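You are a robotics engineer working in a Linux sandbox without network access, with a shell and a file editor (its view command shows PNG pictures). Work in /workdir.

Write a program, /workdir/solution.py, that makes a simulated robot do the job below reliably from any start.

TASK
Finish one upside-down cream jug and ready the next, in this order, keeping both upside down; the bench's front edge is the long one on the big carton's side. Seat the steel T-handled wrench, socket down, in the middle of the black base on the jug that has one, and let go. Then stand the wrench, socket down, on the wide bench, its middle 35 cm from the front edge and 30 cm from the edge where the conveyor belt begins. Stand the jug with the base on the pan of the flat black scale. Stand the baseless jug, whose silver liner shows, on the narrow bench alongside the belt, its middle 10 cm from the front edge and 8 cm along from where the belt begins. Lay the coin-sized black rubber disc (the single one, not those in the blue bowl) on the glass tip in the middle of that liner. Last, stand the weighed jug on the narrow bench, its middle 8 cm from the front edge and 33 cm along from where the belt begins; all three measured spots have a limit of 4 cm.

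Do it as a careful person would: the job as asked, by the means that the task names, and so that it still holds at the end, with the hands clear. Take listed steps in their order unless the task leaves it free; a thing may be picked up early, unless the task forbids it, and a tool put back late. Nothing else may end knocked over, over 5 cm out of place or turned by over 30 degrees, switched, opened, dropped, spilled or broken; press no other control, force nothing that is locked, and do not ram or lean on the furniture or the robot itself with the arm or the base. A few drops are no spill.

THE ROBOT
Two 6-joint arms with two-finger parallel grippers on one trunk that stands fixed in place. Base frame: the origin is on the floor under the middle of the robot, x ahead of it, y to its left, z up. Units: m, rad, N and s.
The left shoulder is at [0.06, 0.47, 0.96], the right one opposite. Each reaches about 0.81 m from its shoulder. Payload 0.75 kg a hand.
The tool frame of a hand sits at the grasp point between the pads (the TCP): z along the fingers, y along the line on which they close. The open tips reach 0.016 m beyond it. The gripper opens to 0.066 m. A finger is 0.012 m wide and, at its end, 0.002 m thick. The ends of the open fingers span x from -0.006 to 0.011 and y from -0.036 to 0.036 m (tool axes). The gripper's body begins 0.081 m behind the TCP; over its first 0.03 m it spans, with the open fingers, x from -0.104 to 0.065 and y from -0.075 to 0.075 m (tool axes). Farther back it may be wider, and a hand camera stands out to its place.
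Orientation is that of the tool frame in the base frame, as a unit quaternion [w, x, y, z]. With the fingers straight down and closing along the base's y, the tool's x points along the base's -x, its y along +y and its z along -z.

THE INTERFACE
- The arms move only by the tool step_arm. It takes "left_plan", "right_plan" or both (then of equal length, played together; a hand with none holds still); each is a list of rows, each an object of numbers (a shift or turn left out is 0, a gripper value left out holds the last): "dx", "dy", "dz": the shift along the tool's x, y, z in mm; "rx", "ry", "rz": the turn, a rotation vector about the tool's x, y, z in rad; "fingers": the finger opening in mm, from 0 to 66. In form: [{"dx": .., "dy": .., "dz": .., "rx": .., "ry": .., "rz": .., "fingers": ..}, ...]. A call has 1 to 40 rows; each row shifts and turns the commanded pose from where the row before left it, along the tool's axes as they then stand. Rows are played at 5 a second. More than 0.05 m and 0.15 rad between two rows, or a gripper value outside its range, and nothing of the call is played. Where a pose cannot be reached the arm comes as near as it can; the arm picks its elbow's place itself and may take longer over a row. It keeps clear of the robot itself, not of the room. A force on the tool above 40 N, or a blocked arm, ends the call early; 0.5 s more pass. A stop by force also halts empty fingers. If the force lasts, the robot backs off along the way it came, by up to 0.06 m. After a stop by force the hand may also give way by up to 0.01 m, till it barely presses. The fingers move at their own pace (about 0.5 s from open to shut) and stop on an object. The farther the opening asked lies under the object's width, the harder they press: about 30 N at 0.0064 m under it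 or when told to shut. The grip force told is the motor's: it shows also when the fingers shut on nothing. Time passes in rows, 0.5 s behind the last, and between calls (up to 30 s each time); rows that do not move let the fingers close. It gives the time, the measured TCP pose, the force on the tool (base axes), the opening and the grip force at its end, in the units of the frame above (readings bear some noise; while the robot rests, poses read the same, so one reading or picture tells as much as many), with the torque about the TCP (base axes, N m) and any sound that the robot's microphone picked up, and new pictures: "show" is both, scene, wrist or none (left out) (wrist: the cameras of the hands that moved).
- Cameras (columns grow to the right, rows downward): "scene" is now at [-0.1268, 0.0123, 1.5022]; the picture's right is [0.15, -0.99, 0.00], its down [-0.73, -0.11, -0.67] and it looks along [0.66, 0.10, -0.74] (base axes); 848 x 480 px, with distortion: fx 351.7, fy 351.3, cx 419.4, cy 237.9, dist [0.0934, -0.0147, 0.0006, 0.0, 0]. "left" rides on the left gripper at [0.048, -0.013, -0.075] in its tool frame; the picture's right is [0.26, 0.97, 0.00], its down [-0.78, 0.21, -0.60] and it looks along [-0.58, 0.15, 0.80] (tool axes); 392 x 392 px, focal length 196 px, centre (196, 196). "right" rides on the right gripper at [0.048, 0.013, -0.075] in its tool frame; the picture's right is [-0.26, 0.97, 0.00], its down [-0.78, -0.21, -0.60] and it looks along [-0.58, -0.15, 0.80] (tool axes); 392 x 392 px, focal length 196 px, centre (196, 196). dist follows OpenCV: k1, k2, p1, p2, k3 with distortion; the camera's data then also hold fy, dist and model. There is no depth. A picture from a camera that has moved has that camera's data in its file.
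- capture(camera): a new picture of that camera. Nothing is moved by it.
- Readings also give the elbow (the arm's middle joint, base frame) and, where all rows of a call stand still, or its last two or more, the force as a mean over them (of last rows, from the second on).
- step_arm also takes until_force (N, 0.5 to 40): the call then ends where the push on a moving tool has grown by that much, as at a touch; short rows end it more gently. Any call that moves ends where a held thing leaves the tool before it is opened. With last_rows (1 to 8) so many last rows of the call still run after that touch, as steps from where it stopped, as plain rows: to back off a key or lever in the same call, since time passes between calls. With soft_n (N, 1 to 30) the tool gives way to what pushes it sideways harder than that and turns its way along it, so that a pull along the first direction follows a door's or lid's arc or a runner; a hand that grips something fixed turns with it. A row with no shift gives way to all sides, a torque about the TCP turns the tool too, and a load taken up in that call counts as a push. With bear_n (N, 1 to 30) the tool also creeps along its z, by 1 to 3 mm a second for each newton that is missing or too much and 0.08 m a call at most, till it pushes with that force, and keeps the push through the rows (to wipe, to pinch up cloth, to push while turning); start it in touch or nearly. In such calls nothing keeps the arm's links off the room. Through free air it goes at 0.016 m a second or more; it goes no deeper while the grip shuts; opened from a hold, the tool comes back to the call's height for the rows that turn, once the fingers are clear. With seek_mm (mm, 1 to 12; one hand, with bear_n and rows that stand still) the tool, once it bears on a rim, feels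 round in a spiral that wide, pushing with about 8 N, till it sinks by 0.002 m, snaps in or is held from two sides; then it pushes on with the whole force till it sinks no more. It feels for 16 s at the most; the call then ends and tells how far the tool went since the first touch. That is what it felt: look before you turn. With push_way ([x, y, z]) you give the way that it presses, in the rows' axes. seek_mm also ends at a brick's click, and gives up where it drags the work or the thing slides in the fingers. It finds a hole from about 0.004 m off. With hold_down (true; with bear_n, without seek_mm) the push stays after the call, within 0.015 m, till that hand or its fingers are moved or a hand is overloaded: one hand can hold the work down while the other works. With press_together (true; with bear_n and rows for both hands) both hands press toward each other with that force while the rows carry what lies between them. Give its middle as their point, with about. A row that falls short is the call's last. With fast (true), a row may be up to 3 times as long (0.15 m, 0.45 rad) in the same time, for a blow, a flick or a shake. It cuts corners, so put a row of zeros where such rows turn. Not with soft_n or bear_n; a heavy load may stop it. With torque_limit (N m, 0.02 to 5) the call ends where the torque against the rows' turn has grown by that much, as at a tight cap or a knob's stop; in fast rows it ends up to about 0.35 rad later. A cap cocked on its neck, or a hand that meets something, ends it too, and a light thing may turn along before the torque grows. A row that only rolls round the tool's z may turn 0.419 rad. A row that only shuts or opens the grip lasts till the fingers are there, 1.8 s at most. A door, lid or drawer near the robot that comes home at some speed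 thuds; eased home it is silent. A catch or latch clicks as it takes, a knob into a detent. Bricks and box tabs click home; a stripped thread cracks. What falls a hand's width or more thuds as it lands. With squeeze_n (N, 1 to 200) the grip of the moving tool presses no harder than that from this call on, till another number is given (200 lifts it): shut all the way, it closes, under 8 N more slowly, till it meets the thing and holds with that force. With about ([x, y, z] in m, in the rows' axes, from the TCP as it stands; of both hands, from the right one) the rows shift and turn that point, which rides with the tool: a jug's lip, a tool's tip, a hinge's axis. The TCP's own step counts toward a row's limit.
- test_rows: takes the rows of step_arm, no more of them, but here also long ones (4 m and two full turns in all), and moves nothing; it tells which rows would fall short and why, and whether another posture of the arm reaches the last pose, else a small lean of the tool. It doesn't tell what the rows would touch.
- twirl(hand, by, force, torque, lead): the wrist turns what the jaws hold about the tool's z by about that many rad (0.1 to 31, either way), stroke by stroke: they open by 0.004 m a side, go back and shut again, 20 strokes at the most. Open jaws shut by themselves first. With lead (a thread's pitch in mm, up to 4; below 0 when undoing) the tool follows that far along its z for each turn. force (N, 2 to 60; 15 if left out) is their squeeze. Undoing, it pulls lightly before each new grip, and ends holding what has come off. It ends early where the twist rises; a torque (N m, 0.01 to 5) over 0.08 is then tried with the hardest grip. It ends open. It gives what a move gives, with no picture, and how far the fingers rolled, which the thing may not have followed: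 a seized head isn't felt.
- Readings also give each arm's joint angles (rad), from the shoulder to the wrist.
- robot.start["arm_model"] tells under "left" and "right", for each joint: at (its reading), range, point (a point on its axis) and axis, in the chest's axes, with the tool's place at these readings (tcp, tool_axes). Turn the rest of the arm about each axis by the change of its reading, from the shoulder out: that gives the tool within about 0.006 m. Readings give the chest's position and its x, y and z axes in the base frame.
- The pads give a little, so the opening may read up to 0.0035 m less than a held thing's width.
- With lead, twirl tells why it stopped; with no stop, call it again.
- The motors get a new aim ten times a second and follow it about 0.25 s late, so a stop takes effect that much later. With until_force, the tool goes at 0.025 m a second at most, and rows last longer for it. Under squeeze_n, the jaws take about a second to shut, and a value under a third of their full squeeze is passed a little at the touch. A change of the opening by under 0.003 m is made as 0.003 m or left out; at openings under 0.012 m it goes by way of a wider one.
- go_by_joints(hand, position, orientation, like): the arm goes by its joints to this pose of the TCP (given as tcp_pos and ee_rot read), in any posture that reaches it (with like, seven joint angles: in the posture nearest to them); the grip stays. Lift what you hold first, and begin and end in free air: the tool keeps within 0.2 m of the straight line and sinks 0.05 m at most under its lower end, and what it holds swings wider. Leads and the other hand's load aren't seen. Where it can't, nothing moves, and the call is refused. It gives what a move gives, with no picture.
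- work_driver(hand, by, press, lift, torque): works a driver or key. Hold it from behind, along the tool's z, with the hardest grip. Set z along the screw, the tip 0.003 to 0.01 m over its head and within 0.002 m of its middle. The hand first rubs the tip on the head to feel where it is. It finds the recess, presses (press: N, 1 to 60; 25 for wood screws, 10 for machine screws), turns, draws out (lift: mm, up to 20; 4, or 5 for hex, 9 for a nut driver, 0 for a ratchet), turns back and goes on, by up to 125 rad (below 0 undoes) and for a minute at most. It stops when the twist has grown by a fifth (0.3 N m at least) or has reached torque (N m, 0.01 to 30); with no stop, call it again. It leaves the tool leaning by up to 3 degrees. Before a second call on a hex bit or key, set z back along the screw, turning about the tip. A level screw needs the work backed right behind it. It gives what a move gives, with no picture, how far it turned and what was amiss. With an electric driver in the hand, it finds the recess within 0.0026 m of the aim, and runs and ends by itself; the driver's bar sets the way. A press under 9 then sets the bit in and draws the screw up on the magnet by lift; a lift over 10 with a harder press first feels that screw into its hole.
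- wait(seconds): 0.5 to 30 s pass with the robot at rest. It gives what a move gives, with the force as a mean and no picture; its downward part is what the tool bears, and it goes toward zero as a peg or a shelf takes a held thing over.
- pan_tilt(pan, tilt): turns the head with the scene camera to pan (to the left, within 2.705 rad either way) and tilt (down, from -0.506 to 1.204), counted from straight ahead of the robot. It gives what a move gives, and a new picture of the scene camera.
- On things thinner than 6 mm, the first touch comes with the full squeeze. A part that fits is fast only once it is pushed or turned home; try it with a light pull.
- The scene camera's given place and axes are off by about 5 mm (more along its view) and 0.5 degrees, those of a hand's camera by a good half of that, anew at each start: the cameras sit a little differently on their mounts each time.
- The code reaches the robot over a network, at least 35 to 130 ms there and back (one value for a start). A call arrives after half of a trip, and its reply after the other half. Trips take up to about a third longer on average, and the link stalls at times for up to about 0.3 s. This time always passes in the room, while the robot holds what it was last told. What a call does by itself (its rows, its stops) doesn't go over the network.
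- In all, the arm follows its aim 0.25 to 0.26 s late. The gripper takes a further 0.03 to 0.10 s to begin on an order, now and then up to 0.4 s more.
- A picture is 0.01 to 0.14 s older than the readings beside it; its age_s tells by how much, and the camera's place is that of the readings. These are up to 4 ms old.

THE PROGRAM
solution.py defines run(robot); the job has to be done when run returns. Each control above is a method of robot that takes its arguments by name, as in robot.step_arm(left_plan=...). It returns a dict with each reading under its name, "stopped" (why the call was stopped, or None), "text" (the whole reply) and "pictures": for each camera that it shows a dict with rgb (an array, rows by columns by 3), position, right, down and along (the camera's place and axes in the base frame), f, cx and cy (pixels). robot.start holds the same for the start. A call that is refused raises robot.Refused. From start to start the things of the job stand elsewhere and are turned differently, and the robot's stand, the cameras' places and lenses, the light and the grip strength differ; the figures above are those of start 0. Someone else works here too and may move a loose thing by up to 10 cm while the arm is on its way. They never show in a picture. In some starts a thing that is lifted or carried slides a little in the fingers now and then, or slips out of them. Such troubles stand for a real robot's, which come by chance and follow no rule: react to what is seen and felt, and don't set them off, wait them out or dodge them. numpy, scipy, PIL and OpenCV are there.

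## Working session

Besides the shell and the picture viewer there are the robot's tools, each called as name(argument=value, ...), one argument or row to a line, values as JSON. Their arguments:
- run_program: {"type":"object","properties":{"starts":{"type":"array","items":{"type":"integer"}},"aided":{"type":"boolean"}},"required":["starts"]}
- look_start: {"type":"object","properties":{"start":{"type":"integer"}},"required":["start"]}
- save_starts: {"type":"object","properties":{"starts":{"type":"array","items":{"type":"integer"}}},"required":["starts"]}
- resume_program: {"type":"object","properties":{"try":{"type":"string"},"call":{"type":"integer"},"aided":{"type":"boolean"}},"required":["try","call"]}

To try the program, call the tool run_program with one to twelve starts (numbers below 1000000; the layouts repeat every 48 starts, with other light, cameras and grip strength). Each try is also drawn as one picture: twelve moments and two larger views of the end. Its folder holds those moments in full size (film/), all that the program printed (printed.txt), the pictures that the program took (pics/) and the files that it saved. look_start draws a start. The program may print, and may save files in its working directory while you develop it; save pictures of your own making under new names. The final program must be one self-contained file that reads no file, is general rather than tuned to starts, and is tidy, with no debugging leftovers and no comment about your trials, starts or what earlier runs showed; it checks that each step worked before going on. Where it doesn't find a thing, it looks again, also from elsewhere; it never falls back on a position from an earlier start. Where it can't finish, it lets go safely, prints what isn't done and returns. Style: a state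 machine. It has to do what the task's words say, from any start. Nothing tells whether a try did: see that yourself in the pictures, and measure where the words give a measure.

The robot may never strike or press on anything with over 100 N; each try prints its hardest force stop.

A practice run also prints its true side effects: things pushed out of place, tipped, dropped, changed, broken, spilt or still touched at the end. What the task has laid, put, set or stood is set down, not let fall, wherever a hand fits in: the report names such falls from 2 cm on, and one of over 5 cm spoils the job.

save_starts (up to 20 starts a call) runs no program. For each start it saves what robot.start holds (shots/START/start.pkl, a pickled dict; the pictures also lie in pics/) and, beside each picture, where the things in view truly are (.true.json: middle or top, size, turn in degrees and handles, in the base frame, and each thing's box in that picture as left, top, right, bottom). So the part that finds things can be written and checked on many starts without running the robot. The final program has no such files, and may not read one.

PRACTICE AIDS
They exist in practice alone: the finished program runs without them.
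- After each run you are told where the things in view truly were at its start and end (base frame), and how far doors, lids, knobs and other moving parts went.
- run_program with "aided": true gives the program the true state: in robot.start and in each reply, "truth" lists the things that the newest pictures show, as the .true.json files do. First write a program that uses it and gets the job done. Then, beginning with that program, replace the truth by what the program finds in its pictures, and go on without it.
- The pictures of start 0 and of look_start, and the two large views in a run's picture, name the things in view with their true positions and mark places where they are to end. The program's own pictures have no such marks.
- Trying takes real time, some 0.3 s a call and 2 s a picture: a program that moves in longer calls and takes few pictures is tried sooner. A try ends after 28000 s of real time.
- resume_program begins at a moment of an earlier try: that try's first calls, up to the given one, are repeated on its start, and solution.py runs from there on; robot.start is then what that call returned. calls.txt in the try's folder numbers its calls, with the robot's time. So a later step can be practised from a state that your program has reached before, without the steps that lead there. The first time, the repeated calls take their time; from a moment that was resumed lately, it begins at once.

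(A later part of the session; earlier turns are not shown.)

View /workdir/view/a.png

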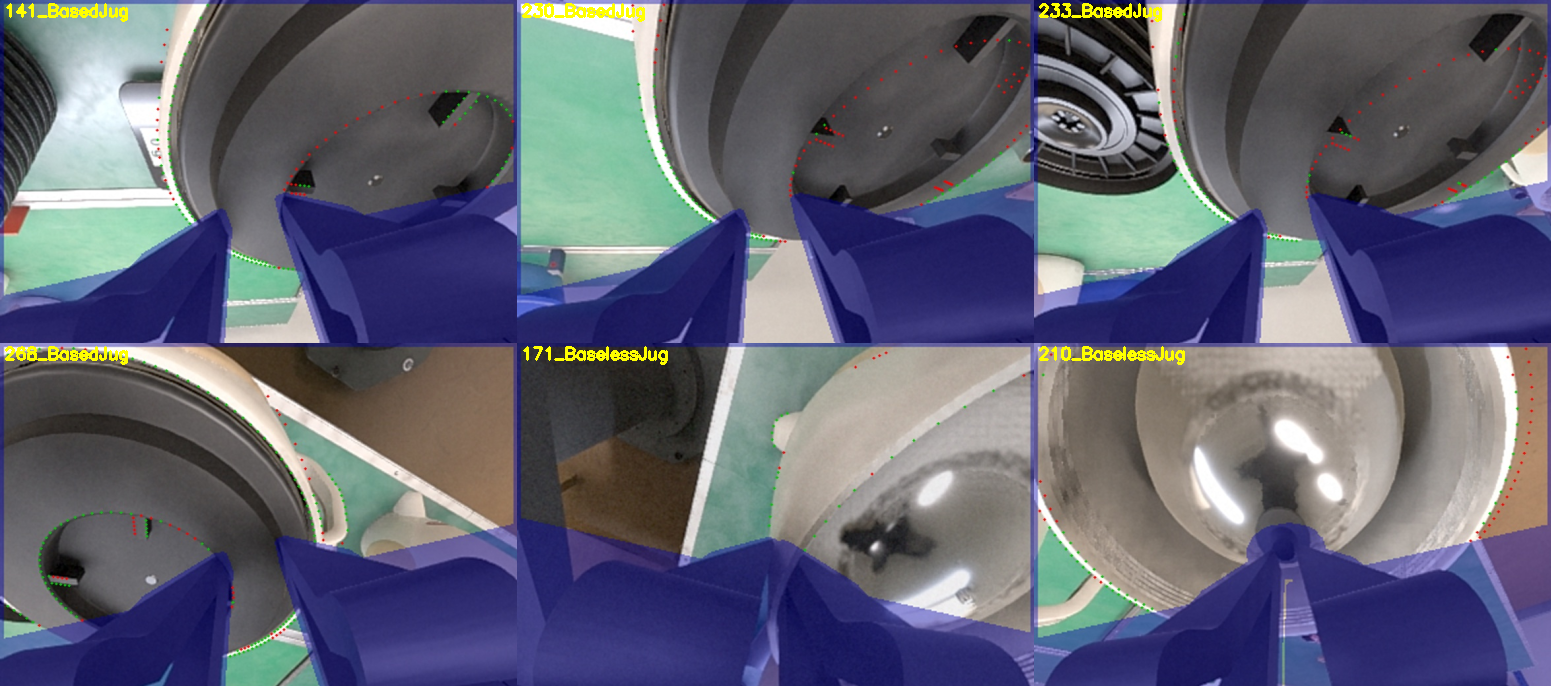

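```bash
cd /workdir && ls . src dev runs && wc -l src/*.py && cat src/p0*.py src/p1*.py
```

```text
.:
build.sh
dev
pics
runs
shots
solution.py
src
start0
tab.py
view

dev:
__pycache__
arm.py
base.py
bundle.py
cal1.py
cal2.py
data.py
dims.npy
draw.py
ex.py
exp_disc.py
fing.py
fing2.py
fing3.pkl
fing3.py
fr.py
fric.py
fric2.py
gshape.py
hv.py
hyst.py
job.py
kp.py
lg.py
mont.py
mv.py
ov.py
rec.py
rect.py
replay.py
show.py
stub.py
t_bench.py
t_hold.py
t_mask.py
t_over.py
t_rect.py
t_scene.py
t_yaw.py
vis.py
viz.py

runs:
003_start1
004_start0
005_start4
005_start7
006_start1
006_start2
006_start5
007_start4
008_start4
009_start4
010_start4
011_start4
012_start0
012_start1
012_start10
012_start11
012_start12
012_start2
012_start3
012_start5
012_start6
012_start7
012_start8
012_start9
013_start4
014_start4
015_start4
016_start4
017_start1
017_start4
018_start1

src:
p0_head.py
p1_shapes.py
p2_vision.py
p3_arm.py
p4_holds.py
p5_cell.py
p6_job.py
   92 src/p0_head.py
  327 src/p1_shapes.py
  212 src/p2_vision.py
  280 src/p3_arm.py
   61 src/p4_holds.py
  298 src/p5_cell.py
  207 src/p6_job.py
 1477 total
"""Finishes one upside-down jug and readies the next, as a state machine.

The head camera finds the bench and the things. A hand's own camera then measures each thing
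against the fingers before it is taken, and every step is checked before the next one begins.
"""
from copy import copy
from itertools import groupby, product
from typing import NamedTuple

import cv2
import numpy as np
from scipy.spatial.transform import Rotation

# ---------------------------------------------------------------- geometry

AHEAD, LEFT, UP = np.eye(3)


class Trouble(Exception):
    """A step did not work; the state machine looks again and retries."""


def unit(v):
    return v / np.maximum(np.linalg.norm(v, axis=-1, keepdims=True), 1e-12)


def length(v):
    return np.linalg.norm(v, axis=-1)


def wrap(angle, period=2 * np.pi):
    return (angle + period / 2) % period - period / 2


def turn(vector):
    return cv2.Rodrigues(np.asarray(vector, float))[0]


def turn_of(R):
    return Rotation.from_matrix(R).as_rotvec()


def heading(angle):
    return np.stack([np.cos(angle), np.sin(angle), np.zeros_like(angle, float)], -1)


def bearing(v):
    return np.arctan2(v[1], v[0])


def grid(*axes):
    return np.stack(np.meshgrid(*axes, indexing="ij"), -1).reshape(-1, len(axes))


class Pose(NamedTuple):
    p: np.ndarray
    R: np.ndarray

    def __matmul__(self, other):
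        return Pose(self.p + self.R @ other.p, self.R @ other.R)

    def inverse(self):
        return Pose(-self.R.T @ self.p, self.R.T)

    def put(self, points):
        return points @ self.R.T + self.p

    def local(self, points):
        return (points - self.p) @ self.R

    def shifted(self, by):
        return Pose(self.p + by, self.R)

    def turned(self, by, about):
        R = turn(by)
        return Pose(about + R @ (self.p - about), R @ self.R)

    def yaw(self):
        return bearing(self.R[:, 0])

    def tilt(self):
        """The turn that has taken the z axis away from the vertical."""
        return unit(np.cross(UP, self.R[:, 2])) * np.arccos(np.clip(self.R[2, 2], -1, 1))


def upright(p, yaw=0.0):
    return Pose(np.array(p, float), turn(yaw * UP))


def fingers_down(p, yaw, lean):
    """Fingers down, leaning forward toward the heading yaw and closing across it; the camera is behind."""
    return Pose(np.array(p, float), turn(yaw * UP) @ turn((np.pi - lean) * LEFT))


# ---------------------------------------------------------------- the things' shapes
# An outline is a table of rows: point, tangent, outward direction, and how the logarithms of red,
# green and blue change on the way out.

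CREAM, BRIGHT, DARK, ANY = (-1.2, 0.0, 0.9), (-0.6, -0.4, 0.0), (0.3, 0.7, 0.0), (0.0, 0.0, 0.0)
ON_GREEN = (-0.6, 1.0, 0.0)
NO_OUTLINE = np.zeros((0, 12))


def rows_of(points, tangents, outward, contrast):
    return np.hstack([np.broadcast_to(part, (len(points), np.shape(part)[-1]))
                      for part in (points, tangents, outward, contrast)])


def circle(radius, z, count, contrast):
    out = heading(np.linspace(0, 2 * np.pi, count, endpoint=False))
    return rows_of(radius * out + z * UP, np.cross(UP, out), out, contrast)


def segment(a, b, outward, count, contrast):
    return rows_of(np.linspace(a, b, count), unit(np.subtract(b, a)), outward, contrast)


def rectangle(middle, half_x, half_y, rounding, count, contrast):
    sides = [(s * AHEAD, half_x, LEFT * (half_y - rounding)) for s in (1, -1)]
    sides += [(s * LEFT, half_y, AHEAD * (half_x - rounding)) for s in (1, -1)]
    return np.vstack([segment(middle + out * half - span, middle + out * half + span, out, count, contrast)
                      for out, half, span in sides])


def flanks(z, radius, eye, contrast):
    """The two side lines of an upright body of revolution, as seen from the eye."""
    slope = np.gradient(radius, z)
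    cosine = (radius + slope * (eye[2] - z)) / length(eye[:2])
    keep = np.tile(np.abs(cosine) < 0.97, 2)
    half = np.arccos(np.clip(cosine, -1, 1))
    out = heading(bearing(eye) + np.r_[half, -half])
    points = np.tile(radius, 2)[:, None] * out + np.tile(z, 2)[:, None] * UP
    normal = out - np.tile(slope, 2)[:, None] * UP
    return rows_of(points, unit(np.cross(normal, eye - points)), normal, contrast)[keep]


def tube(path, half_width, half_depth, eye, contrast):
    """The two side lines of a bar whose path lies in the x-z plane; its width lies along y."""
    along = unit(np.gradient(path, axis=0))
    across, out = np.cross(along, LEFT), unit(np.cross(along, eye - path))
    wide, deep = half_width * out[:, 1:2], half_depth * (out * across).sum(1, keepdims=True)
    reach = (half_width * wide * LEFT + half_depth * deep * across) / np.hypot(wide, deep)
    return np.vstack([rows_of(path + s * reach, along, s * out, contrast) for s in (1, -1)])


def ball(middle, radius, toward, eye, contrast):
    """The outline of the half of a ball that lies toward a given way."""
    sight = unit(eye - middle)
    first = unit(toward - sight * (toward @ sight))
    angles = np.linspace(-1.3, 1.3, 9)[:, None]
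    out = np.cos(angles) * first + np.sin(angles) * np.cross(sight, first)
    return rows_of(middle + radius * out, np.cross(sight, out), out, contrast)


def cylinder_gap(points, radius, low, high):
    side, end = length(points[..., :2]) - radius, np.maximum(points[..., 2] - high, low - points[..., 2])
    return np.where((side > 0) & (end > 0), np.hypot(side, end), np.maximum(side, end))


class Shape:
    """A thing in its own frame: the origin is under its axis, on what it stands on."""

    top = 0.0                  # height of the part that is seen best
    symmetry = 2 * np.pi       # the turn after which it looks the same
    middle = np.zeros(3)       # the point that is put on a measured spot
    least_share = 0.45         # of its outline in view that must lie on edges of the picture
    least_count = 35           # of such points

    def flare(self, eye):
        """By how much a thin bright rim seems wider on each side."""
        return 0.003 * min(length(eye - self.top * UP), 0.4)

    def dense(self, count, eye):
        """The number of points on a line: more of them from close by, where only a part is in view."""
        return int(count * np.clip(0.3 / length(eye - self.top * UP), 1, 2.5))

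    def round_outline(self, eye):
        return NO_OUTLINE

    def turning_outline(self, eye):
        return NO_OUTLINE

    def hulls(self, eye):
        """Sets of points whose hulls together cover it."""
        return [self.round_outline(eye)[:, :3], self.turning_outline(eye)[:, :3]]

    def gap(self, points):
        """Distance to the surface, below zero inside."""
        return np.ones(points.shape[:-1])

    def room(self, points):
        """The same, for keeping clear of it."""
        return self.gap(points)

    def has_colour(self, view, pose):
        return True

    def outline(self, eye, round_part=True, turning_part=True):
        """The rows that the thing does not hide itself."""
        rows = np.vstack([self.round_outline(eye) if round_part else NO_OUTLINE,
                          self.turning_outline(eye) if turning_part else NO_OUTLINE])
        steps = np.minimum(length(eye - rows[:, :3]), 0.25)[:, None] * np.linspace(0.1, 1, 36) ** 2
        sight = rows[:, None, :3] + unit(eye - rows[:, :3])[:, None] * steps[..., None]
        return rows[self.gap(sight).min(1, initial=1) > -0.0006]


class Jug(Shape):
    """Upside down, with its handle toward x and its spout opposite."""

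    top = 0.242
    middle = 0.0125 * AHEAD    # halfway between the axis and the middle with the handle counted in
    RIM, BORE = 0.0745, 0.0724
    HEIGHTS = np.array([0.02, 0.06, 0.11, 0.16, 0.20, 0.242])
    RADII = np.array([0.0475, 0.059, 0.0705, 0.075, 0.0765, 0.076])
    HANDLE = np.array([[0.086, 0, 0.197], [0.100, 0, 0.190], [0.111, 0, 0.170], [0.118, 0, 0.140], [0.122, 0, 0.110],
                       [0.120, 0, 0.080], [0.113, 0, 0.051], [0.104, 0, 0.037], [0.082, 0, 0.035]])
    HANDLE_SIZE = np.array([0.0114, 0.0057])
    SPOUT = np.array([[-0.050, 0, 0.028], [-0.060, 0, 0.015]])
    SPOUT_SIZE = 0.017

    def radius(self, z):
        return np.interp(z, self.HEIGHTS, self.RADII)

    def round_outline(self, eye):
        z = np.linspace(0.03, 0.232, 22)
        wall = np.interp(length(eye[:2]), [0.07, 0.12], [0.0, 0.0013])    # from the side, the wall shows past the rim
        rim = circle(self.RIM + wall + self.flare(eye), self.top, self.dense(60, eye), CREAM)
        return np.vstack([flanks(z, self.radius(z), eye, CREAM), rim[rim[:, 6:9] @ eye < self.RIM]])

    def handle(self, eye):
        path = np.vstack([np.linspace(a, b, 3, endpoint=False) for a, b in zip(self.HANDLE, self.HANDLE[1:])])
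        return tube(path, *self.HANDLE_SIZE, eye, CREAM)

    def spout(self, eye):
        return np.vstack([tube(np.linspace(*self.SPOUT, 5), self.SPOUT_SIZE, self.SPOUT_SIZE, eye, CREAM),
                          ball(self.SPOUT[1], self.SPOUT_SIZE, unit(self.SPOUT[1] - self.SPOUT[0]), eye, CREAM)])

    def turning_outline(self, eye):
        """Handle and spout, less what runs along the body's outline; before the body they are cream on cream."""
        rows = np.vstack([self.handle(eye), self.spout(eye)])
        sight = rows[:, None, :3] + unit(eye - rows[:, :3])[:, None] * np.linspace(-0.2, 0.25, 46)[:, None]
        passes = Jug.gap(self, sight).min(1)
        rows[passes < 0, 9:] = ANY
        return rows[np.abs(passes) > 0.006]

    def hulls(self, eye):
        return [part(eye)[:, :3] for part in (self.round_outline, self.handle, self.spout)]

    def gap(self, points):
        return cylinder_gap(points, self.radius(points[..., 2]) - 0.0005, 0.0, self.top)

    def room(self, points):
        return np.minimum(self.gap(points), length(points[..., None, :] - self.HANDLE).min(-1) - 0.015)

    def skin(self):
        rings = [circle(radius, z, 20, ANY)[:, :3] for radius, z in zip(self.RADII, self.HEIGHTS)]
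        return np.vstack(rings + [self.HANDLE + 0.008 * AHEAD])

    def darkness(self, view, pose):
        """How much darker the top's middle is than the body."""
        eye = pose.local(view.pose.p)
        body = circle(0.074, self.top, 40, ANY)[:, :3]
        if length(eye[:2]) > 0.2:
            body = 0.075 * heading(bearing(eye) + np.linspace(-0.8, 0.8, 15)) + 0.2 * UP
        return view.colour(pose.put(body))[0] - view.colour(pose.put(circle(0.052, self.top, 40, ANY)[:, :3]))[0]


class BasedJug(Jug):
    RING, RECESS, CROWN, FLOOR = 0.060, 0.0363, 0.2535, 0.244
    LUG_HALF, LUG_TOP = 0.0019, 0.2528

    def round_outline(self, eye):
        return np.vstack([super().round_outline(eye), circle(self.RECESS, self.CROWN, self.dense(32, eye), ANY),
                          circle(self.BORE - self.flare(eye), self.top, self.dense(70, eye), DARK)])

    def turning_outline(self, eye):
        lugs = [segment(0.0285 * out + side, 0.0345 * out + side, side - self.LUG_TOP * UP, 5, BRIGHT)
                for out in heading(np.arange(4) * np.pi / 2)
                for side in np.outer([1, -1], self.LUG_HALF * np.cross(UP, out)) + self.LUG_TOP * UP]
        return np.vstack([super().turning_outline(eye), *lugs[:8 * (length(eye - self.top * UP) < 0.3)]])

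    def gap(self, points):
        return np.minimum(super().gap(points), cylinder_gap(points, self.RING, 0.2, self.CROWN - 0.001))

    def has_colour(self, view, pose):
        return self.darkness(view, pose) > 0.4


class BaselessJug(Jug):
    TIP = 0.223

    def round_outline(self, eye):
        bore = circle(self.BORE - self.flare(eye), self.top, self.dense(40, eye), ANY)
        return np.vstack([super().round_outline(eye), bore])

    def has_colour(self, view, pose):
        return self.darkness(view, pose) < 0.9


class Wrench(Shape):
    """Socket down, with its rod along x."""

    top = 0.059
    symmetry = np.pi
    OUTER, INNER, RIM_HEIGHT, ROD_HEIGHT, ROD_RADIUS, ROD_HALF = 0.035, 0.0324, 0.059, 0.0663, 0.0054, 0.11

    def round_outline(self, eye):
        count, z = self.dense(40, eye), np.linspace(0.006, 0.05, self.dense(8, eye))
        return np.vstack([circle(self.OUTER + self.flare(eye), self.RIM_HEIGHT, count, BRIGHT),
                          circle(self.INNER - self.flare(eye), self.RIM_HEIGHT, count, DARK),
                          flanks(z, np.full(len(z), self.OUTER), eye, ANY), circle(self.OUTER, 0.0, count, ANY)])

    def rod(self, count):
        return np.linspace(-1, 1, count)[:, None] * (self.ROD_HALF - 0.004) * AHEAD + self.ROD_HEIGHT * UP

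    def turning_outline(self, eye):
        return tube(self.rod(self.dense(36, eye)), self.ROD_RADIUS, self.ROD_RADIUS, eye, ANY)

    def hulls(self, eye):
        rod = self.rod(23)[:, None] + np.roll(circle(self.ROD_RADIUS, 0.0, 8, ANY)[:, :3], 1, 1)
        return [self.round_outline(eye)[:, :3], rod.reshape(-1, 3)]

    def gap(self, points):
        on_rod = np.clip(points[..., :1], -self.ROD_HALF, self.ROD_HALF) * AHEAD + self.ROD_HEIGHT * UP
        return np.minimum(cylinder_gap(points, self.OUTER, 0.0, self.top), length(points - on_rod) - self.ROD_RADIUS)

    def skin(self):
        return np.vstack([self.rod(11)] + [circle(self.OUTER, z, 12, ANY)[:, :3] for z in (0.0, self.top)])


class Disc(Shape):
    top = 0.002
    symmetry = 0.0
    least_share, least_count = 0.7, 12
    RADIUS, EDGE, KNOB, HEIGHT = 0.0145, 0.0015, 0.0055, 0.008

    def round_outline(self, eye):
        rim = circle(self.RADIUS, 0.0, self.dense(32, eye), DARK)
        rim[rim[:, 6:9] @ eye < 0, 2] = self.EDGE
        knob = circle(self.KNOB, self.HEIGHT, 20, DARK)
        return np.vstack([rim, knob[(knob[:, 6:9] @ eye > 0) & (length(eye) < 0.2)] * np.repeat([1, 0], [9, 3])])

    def skin(self):
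        return circle(self.RADIUS, 0.0, 6, ANY)[:, :3]

    def has_colour(self, view, pose):
        """Black and not green, with brighter things all round it."""
        own = view.colour(pose.put(np.vstack([circle(r, self.top, 16, ANY)[:, :3] for r in (0.005, 0.01)])))
        around = view.colours(pose.put(np.vstack([circle(r, 0.0, 24, ANY)[:, :3] for r in (0.021, 0.03)])))
        return len(around) > 15 and np.mean(around[:, 1] > own[1] + 0.3) > 0.75 and own[1] - own[0] < 0.25


class Stack(Shape):
    """The tall pile of spare bases, which the hands must keep off."""

    top = 0.19
    symmetry = 0.0
    RADIUS = 0.072

    def round_outline(self, eye):
        rim = circle(self.RADIUS, self.top, 40, DARK)
        return np.vstack([flanks(np.linspace(0.01, 0.18, 20), np.full(20, self.RADIUS), eye, DARK),
                          rim[rim[:, 6:9] @ eye < self.RADIUS], circle(self.RADIUS, 0.0, 40, DARK)])

    def gap(self, points):
        return cylinder_gap(points, self.RADIUS, 0.0, self.top)


class Scale(Shape):
    """Its display lies toward -y."""

    top = 0.018
    middle = np.array([0.0, 0.018, 0.0])
    HALF = np.array([0.085, 0.11])
    DISPLAY = np.array([0.016, -0.087, 0.019, 0.0135])

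    def turning_outline(self, eye):
        return np.vstack([rectangle(self.top * UP, *self.HALF, 0.015, 20, ON_GREEN),
                          rectangle(np.r_[self.DISPLAY[:2], self.top], *self.DISPLAY[2:], 0.003, 4, BRIGHT)])


class Bench(Shape):
    """The origin is where the front edge meets the line at which the belt begins; x points inward."""

    least_share = 0.4
    WHITE, GREY = (1.0, -0.3, 0.0), (-0.9, 1.0, 0.0)

    def turning_outline(self, eye):
        return np.vstack([segment((0.012, -0.5, 0), (0.012, 0.5, 0), -AHEAD, 50, self.WHITE),
                          segment((0.0, -0.5, 0), (0.0, 0.5, 0), -AHEAD, 25, BRIGHT),
                          segment((0.42, 0.0, 0), (0.9, 0.0, 0), LEFT, 35, self.GREY),
                          segment((0.42, -0.016, 0), (0.9, -0.016, 0), -LEFT, 35, self.GREY),
                          segment((0.346, -0.2, 0), (0.346, -0.01, 0), -AHEAD, 12, BRIGHT),
                          segment((0.391, -0.2, 0), (0.391, -0.025, 0), AHEAD, 12, BRIGHT)])


class Fingers(Shape):
    """In the tool's frame. The y of a point on a finger is counted from its pad."""

    EDGES = np.array([[[0.0, -0.2, 18.1], [-20.7, 5.5, -37.5]],
                      [[7.9, 0.8, 17.9], [12.2, 10.4, -3.5]],
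                      [[5.8, 0.2, 15.6], [2.2, 0.1, 15.4]]]) / 1000
    BLADE = np.array([[8, -0.5, 16], [0, -0.5, 16], [8, 2.5, 16], [0, 2.5, 16], [15.5, 17, -18], [13, 2, -18],
                      [-25, 6, -48], [-25, 30, -48], [15, 25, -40], [15, 4, -40]]) / 1000
    KNUCKLE = np.array([[x, y, z] for x, z in ((-22, -50), (-22, -70), (20, -32), (27, -42), (27, -70))
                        for y in (4, 60)]) / 1000

    def __init__(self, opening):
        self.opening = opening

    def both(self, points):
        return [(points + self.opening / 2 * LEFT) * [1, side, 1] for side in (1, -1)]

    def turning_outline(self, eye):
        return np.vstack([segment(*edge, out, count, DARK) for edges, side in zip(self.both(self.EDGES), (1, -1))
                          for edge, out, count in zip(edges, (-side * LEFT, side * LEFT + UP, UP), (30, 16, 6))])

    def hulls(self, eye):
        return self.both(self.BLADE) + self.both(self.KNUCKLE)
```

```bash
cd /workdir && cat src/p2*.py
```

```text
# ---------------------------------------------------------------- seeing

def camera_of(picture):
    u, _, vt = np.linalg.svd(np.array([picture["right"], picture["down"], picture["along"]], float).T)
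    return Pose(np.array(picture["position"], float), u @ vt)


class View:
    """A picture with its camera, whose axes are the picture's right, its down and the line of sight."""

    def __init__(self, picture, pose=None):
        self.pose = pose or camera_of(picture)
        self.focal = np.array([picture["f"], picture.get("fy", picture["f"])], float)
        self.centre = np.array([picture["cx"], picture["cy"]], float) - 0.5
        self.distortion = np.array(picture.get("dist", np.zeros(5)), float)
        self.rgb = picture["rgb"]
        self.image = np.log(cv2.GaussianBlur(picture["rgb"].astype(np.float32), (0, 0), 0.7) + 12)
        soft = cv2.GaussianBlur(self.image, (0, 0), 1.1)
        self.slopes = [cv2.Sobel(soft, cv2.CV_32F, *way, scale=0.125) for way in ((1, 0), (0, 1))]
        self.free = np.pad(np.ones(np.subtract(self.image.shape[:2], 6), np.uint8), 3)

    def project(self, points):
        q = self.pose.local(points)
        depth = np.maximum(q[..., 2], 1e-3)
        x, y = q[..., 0] / depth, q[..., 1] / depth
        if self.distortion.any():
            k1, k2, p1, p2, k3 = self.distortion
            r2 = np.minimum(x * x + y * y, 3.0)
            g = 1 + r2 * (k1 + r2 * (k2 + r2 * k3))
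            x, y = x * g + 2 * p1 * x * y + p2 * (r2 + 2 * x * x), y * g + p1 * (r2 + 2 * y * y) + 2 * p2 * x * y
        return np.stack([x, y], -1) * self.focal + self.centre

    def sample(self, image, pixels):
        flat = np.clip(pixels, -1e4, 1e4).astype(np.float32).reshape(-1, 2)
        sheet = np.pad(flat, ((0, 512 - len(flat) % 512), (0, 0))).reshape(-1, 512, 2)
        values = cv2.remap(image, sheet, None, cv2.INTER_LINEAR).reshape((-1,) + image.shape[2:])
        return values[:len(flat)].reshape(pixels.shape[:-1] + image.shape[2:])

    def sees(self, pixels):
        return self.sample(self.free, pixels) > 0

    def colours(self, points):
        """Logarithms of red, green and blue at those of the points that are in view."""
        pixels = self.project(points)
        return self.sample(self.image, pixels)[self.sees(pixels)]

    def colour(self, points):
        values = self.colours(points)
        return np.median(values, 0) if len(values) else np.full(3, np.nan)

    def hide(self, points):
        """Takes the hull of the points out of the part of the picture that is looked at."""
        points = points[self.pose.local(points)[:, 2] > 0.004]
        if len(points) > 2:
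            hull = cv2.convexHull(np.clip(self.project(points), -3000, 3000).round().astype(np.int32))
            cv2.fillPoly(self.free, [hull], 0)
            cv2.polylines(self.free, [hull], True, 0, 4)

    def without(self, *things):
        """This view less what the given (shape, pose) pairs cover."""
        view = copy(self)
        view.free = self.free.copy()
        for shape, pose in things:
            for points in shape.hulls(pose.local(self.pose.p)):
                view.hide(pose.put(points))
        return view

    def lay(self, rows, pose):
        """Pixels of an outline, and its outward normals in the picture."""
        points = pose.put(rows[:, :3])
        pixels = self.project(points)
        along = self.project(points + 1e-4 * rows[:, 3:6] @ pose.R.T) - pixels
        outward = self.project(points + 1e-4 * rows[:, 6:9] @ pose.R.T) - pixels
        normals = unit(along[:, ::-1] * [1, -1])
        return pixels, normals * np.where((normals * outward).sum(1) < 0, -1, 1)[:, None]

    def match(self, rows, pose, shifts):
        """For each shift of the pose, a score for the outline's points lying on slopes of their kind."""
        normals = self.lay(rows, pose)[1]
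        pixels = self.project(pose.put(rows[:, :3]) + shifts[:, None])
        right, down = (self.sample(slope, pixels) for slope in self.slopes)
        across = step_of(right * normals[:, :1] + down * normals[:, 1:], rows[:, 9:])
        along = step_of(right * normals[:, 1:] - down * normals[:, :1], rows[:, 9:])
        return ((np.clip((across - np.abs(along)) / 0.04, -0.3, 1) - 0.25) * self.sees(pixels)).sum(1)

    def edges(self, pixels, normals, contrast, reach):
        """How far along each normal the best edge of its kind lies, and how much it is to be trusted."""
        steps = np.arange(-reach - 1, reach + 1.01, 0.5)
        at = pixels[:, None] + normals[:, None] * steps[:, None]
        values, seen = self.sample(self.image, at), self.sees(at)
        slope = step_of(values[:, 2:] - values[:, :-2], contrast[:, None]) * (seen[:, 2:] & seen[:, :-2])
        before, here, after, offsets = slope[:, :-2], slope[:, 1:-1], slope[:, 2:], steps[2:-2]
        peaks = np.where((here >= after) & (here > before) & seen[:, 4:] & seen[:, :-4], np.maximum(here, 0), 0)
        best = np.argmax(np.sqrt(peaks) * (1 - 0.5 * (offsets / reach) ** 2), 1)
        a, b, c, peak = (part[np.arange(len(pixels)), best] for part in (before, here, after, peaks))
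        between = np.clip(0.25 * (a - c) / np.minimum(a - 2 * b + c, -1e-6), -0.5, 0.5)
        return offsets[best] + between, np.clip(peak / 0.04 - 0.5, 0, 1) * self.sees(pixels)


def step_of(change, contrast):
    """The size of a change of colour, counted with its sign where a kind of contrast is expected."""
    signed, size = np.einsum("...i,...i", change, contrast), np.sqrt(np.einsum("...i,...i", change, change))
    return np.where(contrast.any(-1), signed, 0.5 * size)


class Sighting(NamedTuple):
    pose: Pose
    share: float    # of the outline in view that lies on edges
    count: int      # points of the outline that lie on edges

    def merit(self):
        """Points on edges count for a sighting, the other points in view against it."""
        return self.count * (1.6 - 0.6 / max(self.share, 0.01))


def fit(view, shape, pose, spread, expected=None, reaches=(6, 4, 2.5, 2, 1.5)):
    """Moves the pose till the outline lies on the picture's edges.

    spread: how far it may lie from the expected pose, as shifts of the shape's top and as turns."""
    expected, spread, top = expected or pose, np.array(spread, float), shape.top * UP
    for reach in reaches:
        rows = shape.outline(pose.local(view.pose.p))
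        pixels, normals = view.lay(rows, pose)
        offsets, trust = view.edges(pixels, normals, rows[:, 9:], reach)
        targets = pixels + normals * offsets[:, None]
        for _ in range(3):
            points, pivot = pose.put(rows[:, :3]), pose.put(top)
            pixels = view.project(points)
            miss = ((targets - pixels) * normals).sum(1)
            pull = np.stack([((view.project(points + 1e-5 * e) - pixels) * normals).sum(1) * 1e5 for e in np.eye(3)], 1)
            J = np.hstack([pull, np.cross(points - pivot, pull)]) * spread
            weight = trust / (1 + (miss / max(0.5, reach / 4)) ** 2)
            off = np.r_[pivot - expected.put(top), turn_of(pose.R @ expected.R.T)] / spread
            step = spread * np.linalg.solve(J.T @ (J * weight[:, None]) + np.eye(6), J.T @ (weight * miss) - off)
            pose = pose.turned(step[3:], pivot).shifted(step[:3])
    count = int(((trust > 0.5) & (np.abs(miss) < 0.9)).sum())
    return Sighting(pose, count / max(view.sees(pixels).sum(), 1), count)


def shows(view, shape, seen):
    return seen.share >= shape.least_share and seen.count >= shape.least_count and shape.has_colour(view, seen.pose)


def search(view, shape, near, extent, turns, most):
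    """The poses that suit the picture best: up to extent (x, y, z) from near, turned by one of the turns."""
    step = 2.5 * length(near.put(shape.top * UP) - view.pose.p) / view.focal[0]
    tiles = np.ceil(np.array(extent[:2]) / 0.04).astype(int)
    half = np.r_[extent[:2] / tiles, extent[2]]
    shifts = grid(*[np.linspace(-h, h, 2 * int(h / s + 0.5) + 1) * (h > s / 2) for h, s in zip(half, (step, step, 2 * step))])
    rough = []
    for middle in grid(*[h * np.arange(1 - n, n, 2) for h, n in zip(half, (*tiles, 1))]):
        pose = near.shifted(middle)
        scores = view.match(shape.outline(pose.local(view.pose.p), turning_part=False), pose, shifts)
        rough.append((scores.max(), pose, scores))
    found, is_round = [], len(shape.round_outline(AHEAD + UP)) > 0
    for best, pose, scores in sorted(rough, key=lambda tile: -tile[0])[:2 * most if is_round else None]:
        good = np.argsort(-scores)[:12 if is_round else None]
        for angle in turns:
            turned = pose.turned(angle * UP, pose.p)
            rows = shape.outline(turned.local(view.pose.p), round_part=False)
            total = scores[good] + view.match(rows, turned, shifts[good])
            found.append((total.max(), turned.shifted(shifts[good[total.argmax()]])))
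    poses = []
    for _, pose in sorted(found, key=lambda item: -item[0]):
        if len(poses) < most and all(length(pose.p - other.p) > 3 * step or abs(wrap(pose.yaw() - other.yaw())) > 0.5
                                     for other in poses):
            poses.append(pose)
    return poses


def find(view, shape, near, extent, spread, swing=0.12, most=3):
    """The best sighting of the shape up to extent from near and turned by up to swing, or None."""
    swing, best = min(swing, shape.symmetry / 2), None
    turns = np.linspace(-swing, swing, 2 * int(swing / (0.04 if swing < 0.5 else 0.09)) + 1)
    for pose in search(view, shape, near, np.array(extent, float), turns, most):
        expected = Pose(np.r_[pose.p[:2], near.p[2]], pose.R)
        seen = fit(view, shape, pose, spread, expected)
        if shows(view, shape, seen) and (not best or seen.merit() > best.merit()):
            best = seen
    return best


def find_held(view, shape, tool, last):
    """The best sighting of a thing that may have slid or swung between the pads since its last pose."""
    spread = [0.004, 0.004, 0.004, 0.06, 0.06, 0.015]
    unmoved = fit(view, shape, last, spread)
    if unmoved.share > 0.75:
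        return unmoved
    shifts, tried = grid(np.linspace(-0.009, 0.009, 13), [0.0], np.linspace(-0.006, 0.012, 10)) @ tool.R.T, []
    level = unit(np.cross(tool.R[:, 1], UP))
    for swing, roll in grid(np.linspace(-0.24, 0.24, 9), np.linspace(-0.12, 0.12, 7)):
        pose = last.turned(swing * tool.R[:, 1] + roll * level, tool.p)
        scores = view.match(shape.outline(pose.local(view.pose.p), turning_part=False), pose, shifts)
        tried.append((scores.max(), pose.shifted(shifts[scores.argmax()])))
    starts = [pose for _, pose in sorted(tried, key=lambda item: -item[0])[:10]]
    return max([unmoved] + [fit(view, shape, pose, spread) for pose in starts], key=Sighting.merit)


def measure_mount(pictures, stated, opening):
    """Where a hand's camera truly sits in the tool's frame, from the dark fingers in its pictures, or None."""
    view = View(dict(pictures[-1], rgb=np.max([picture["rgb"] for picture in pictures], 0)), stated)
    fingers, home = Fingers(opening), upright(np.zeros(3))
    rows, shifts = fingers.turning_outline(None), grid(*[np.arange(-10, 11) / 1000] * 3)
    rows = rows[rows[:, 2] > 0.0]
    grey, normals = cv2.GaussianBlur(view.image.mean(2), (0, 0), 1.3), view.lay(rows, home)[1]
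    pixels = view.project(rows[:, :3] + shifts[:, None])
    outside = np.minimum(view.sample(grey, pixels + 2 * normals), view.sample(grey, pixels + 6 * normals))
    rough = home.shifted(shifts[(outside - view.sample(grey, pixels - 2 * normals)).sum(1).argmax()])
    seen = fit(view, fingers, rough, [0.003] * 3 + [0.005] * 3, home, reaches=(3, 2.5, 2))
    return seen.pose.inverse() @ stated if seen.share > 0.7 else None
```

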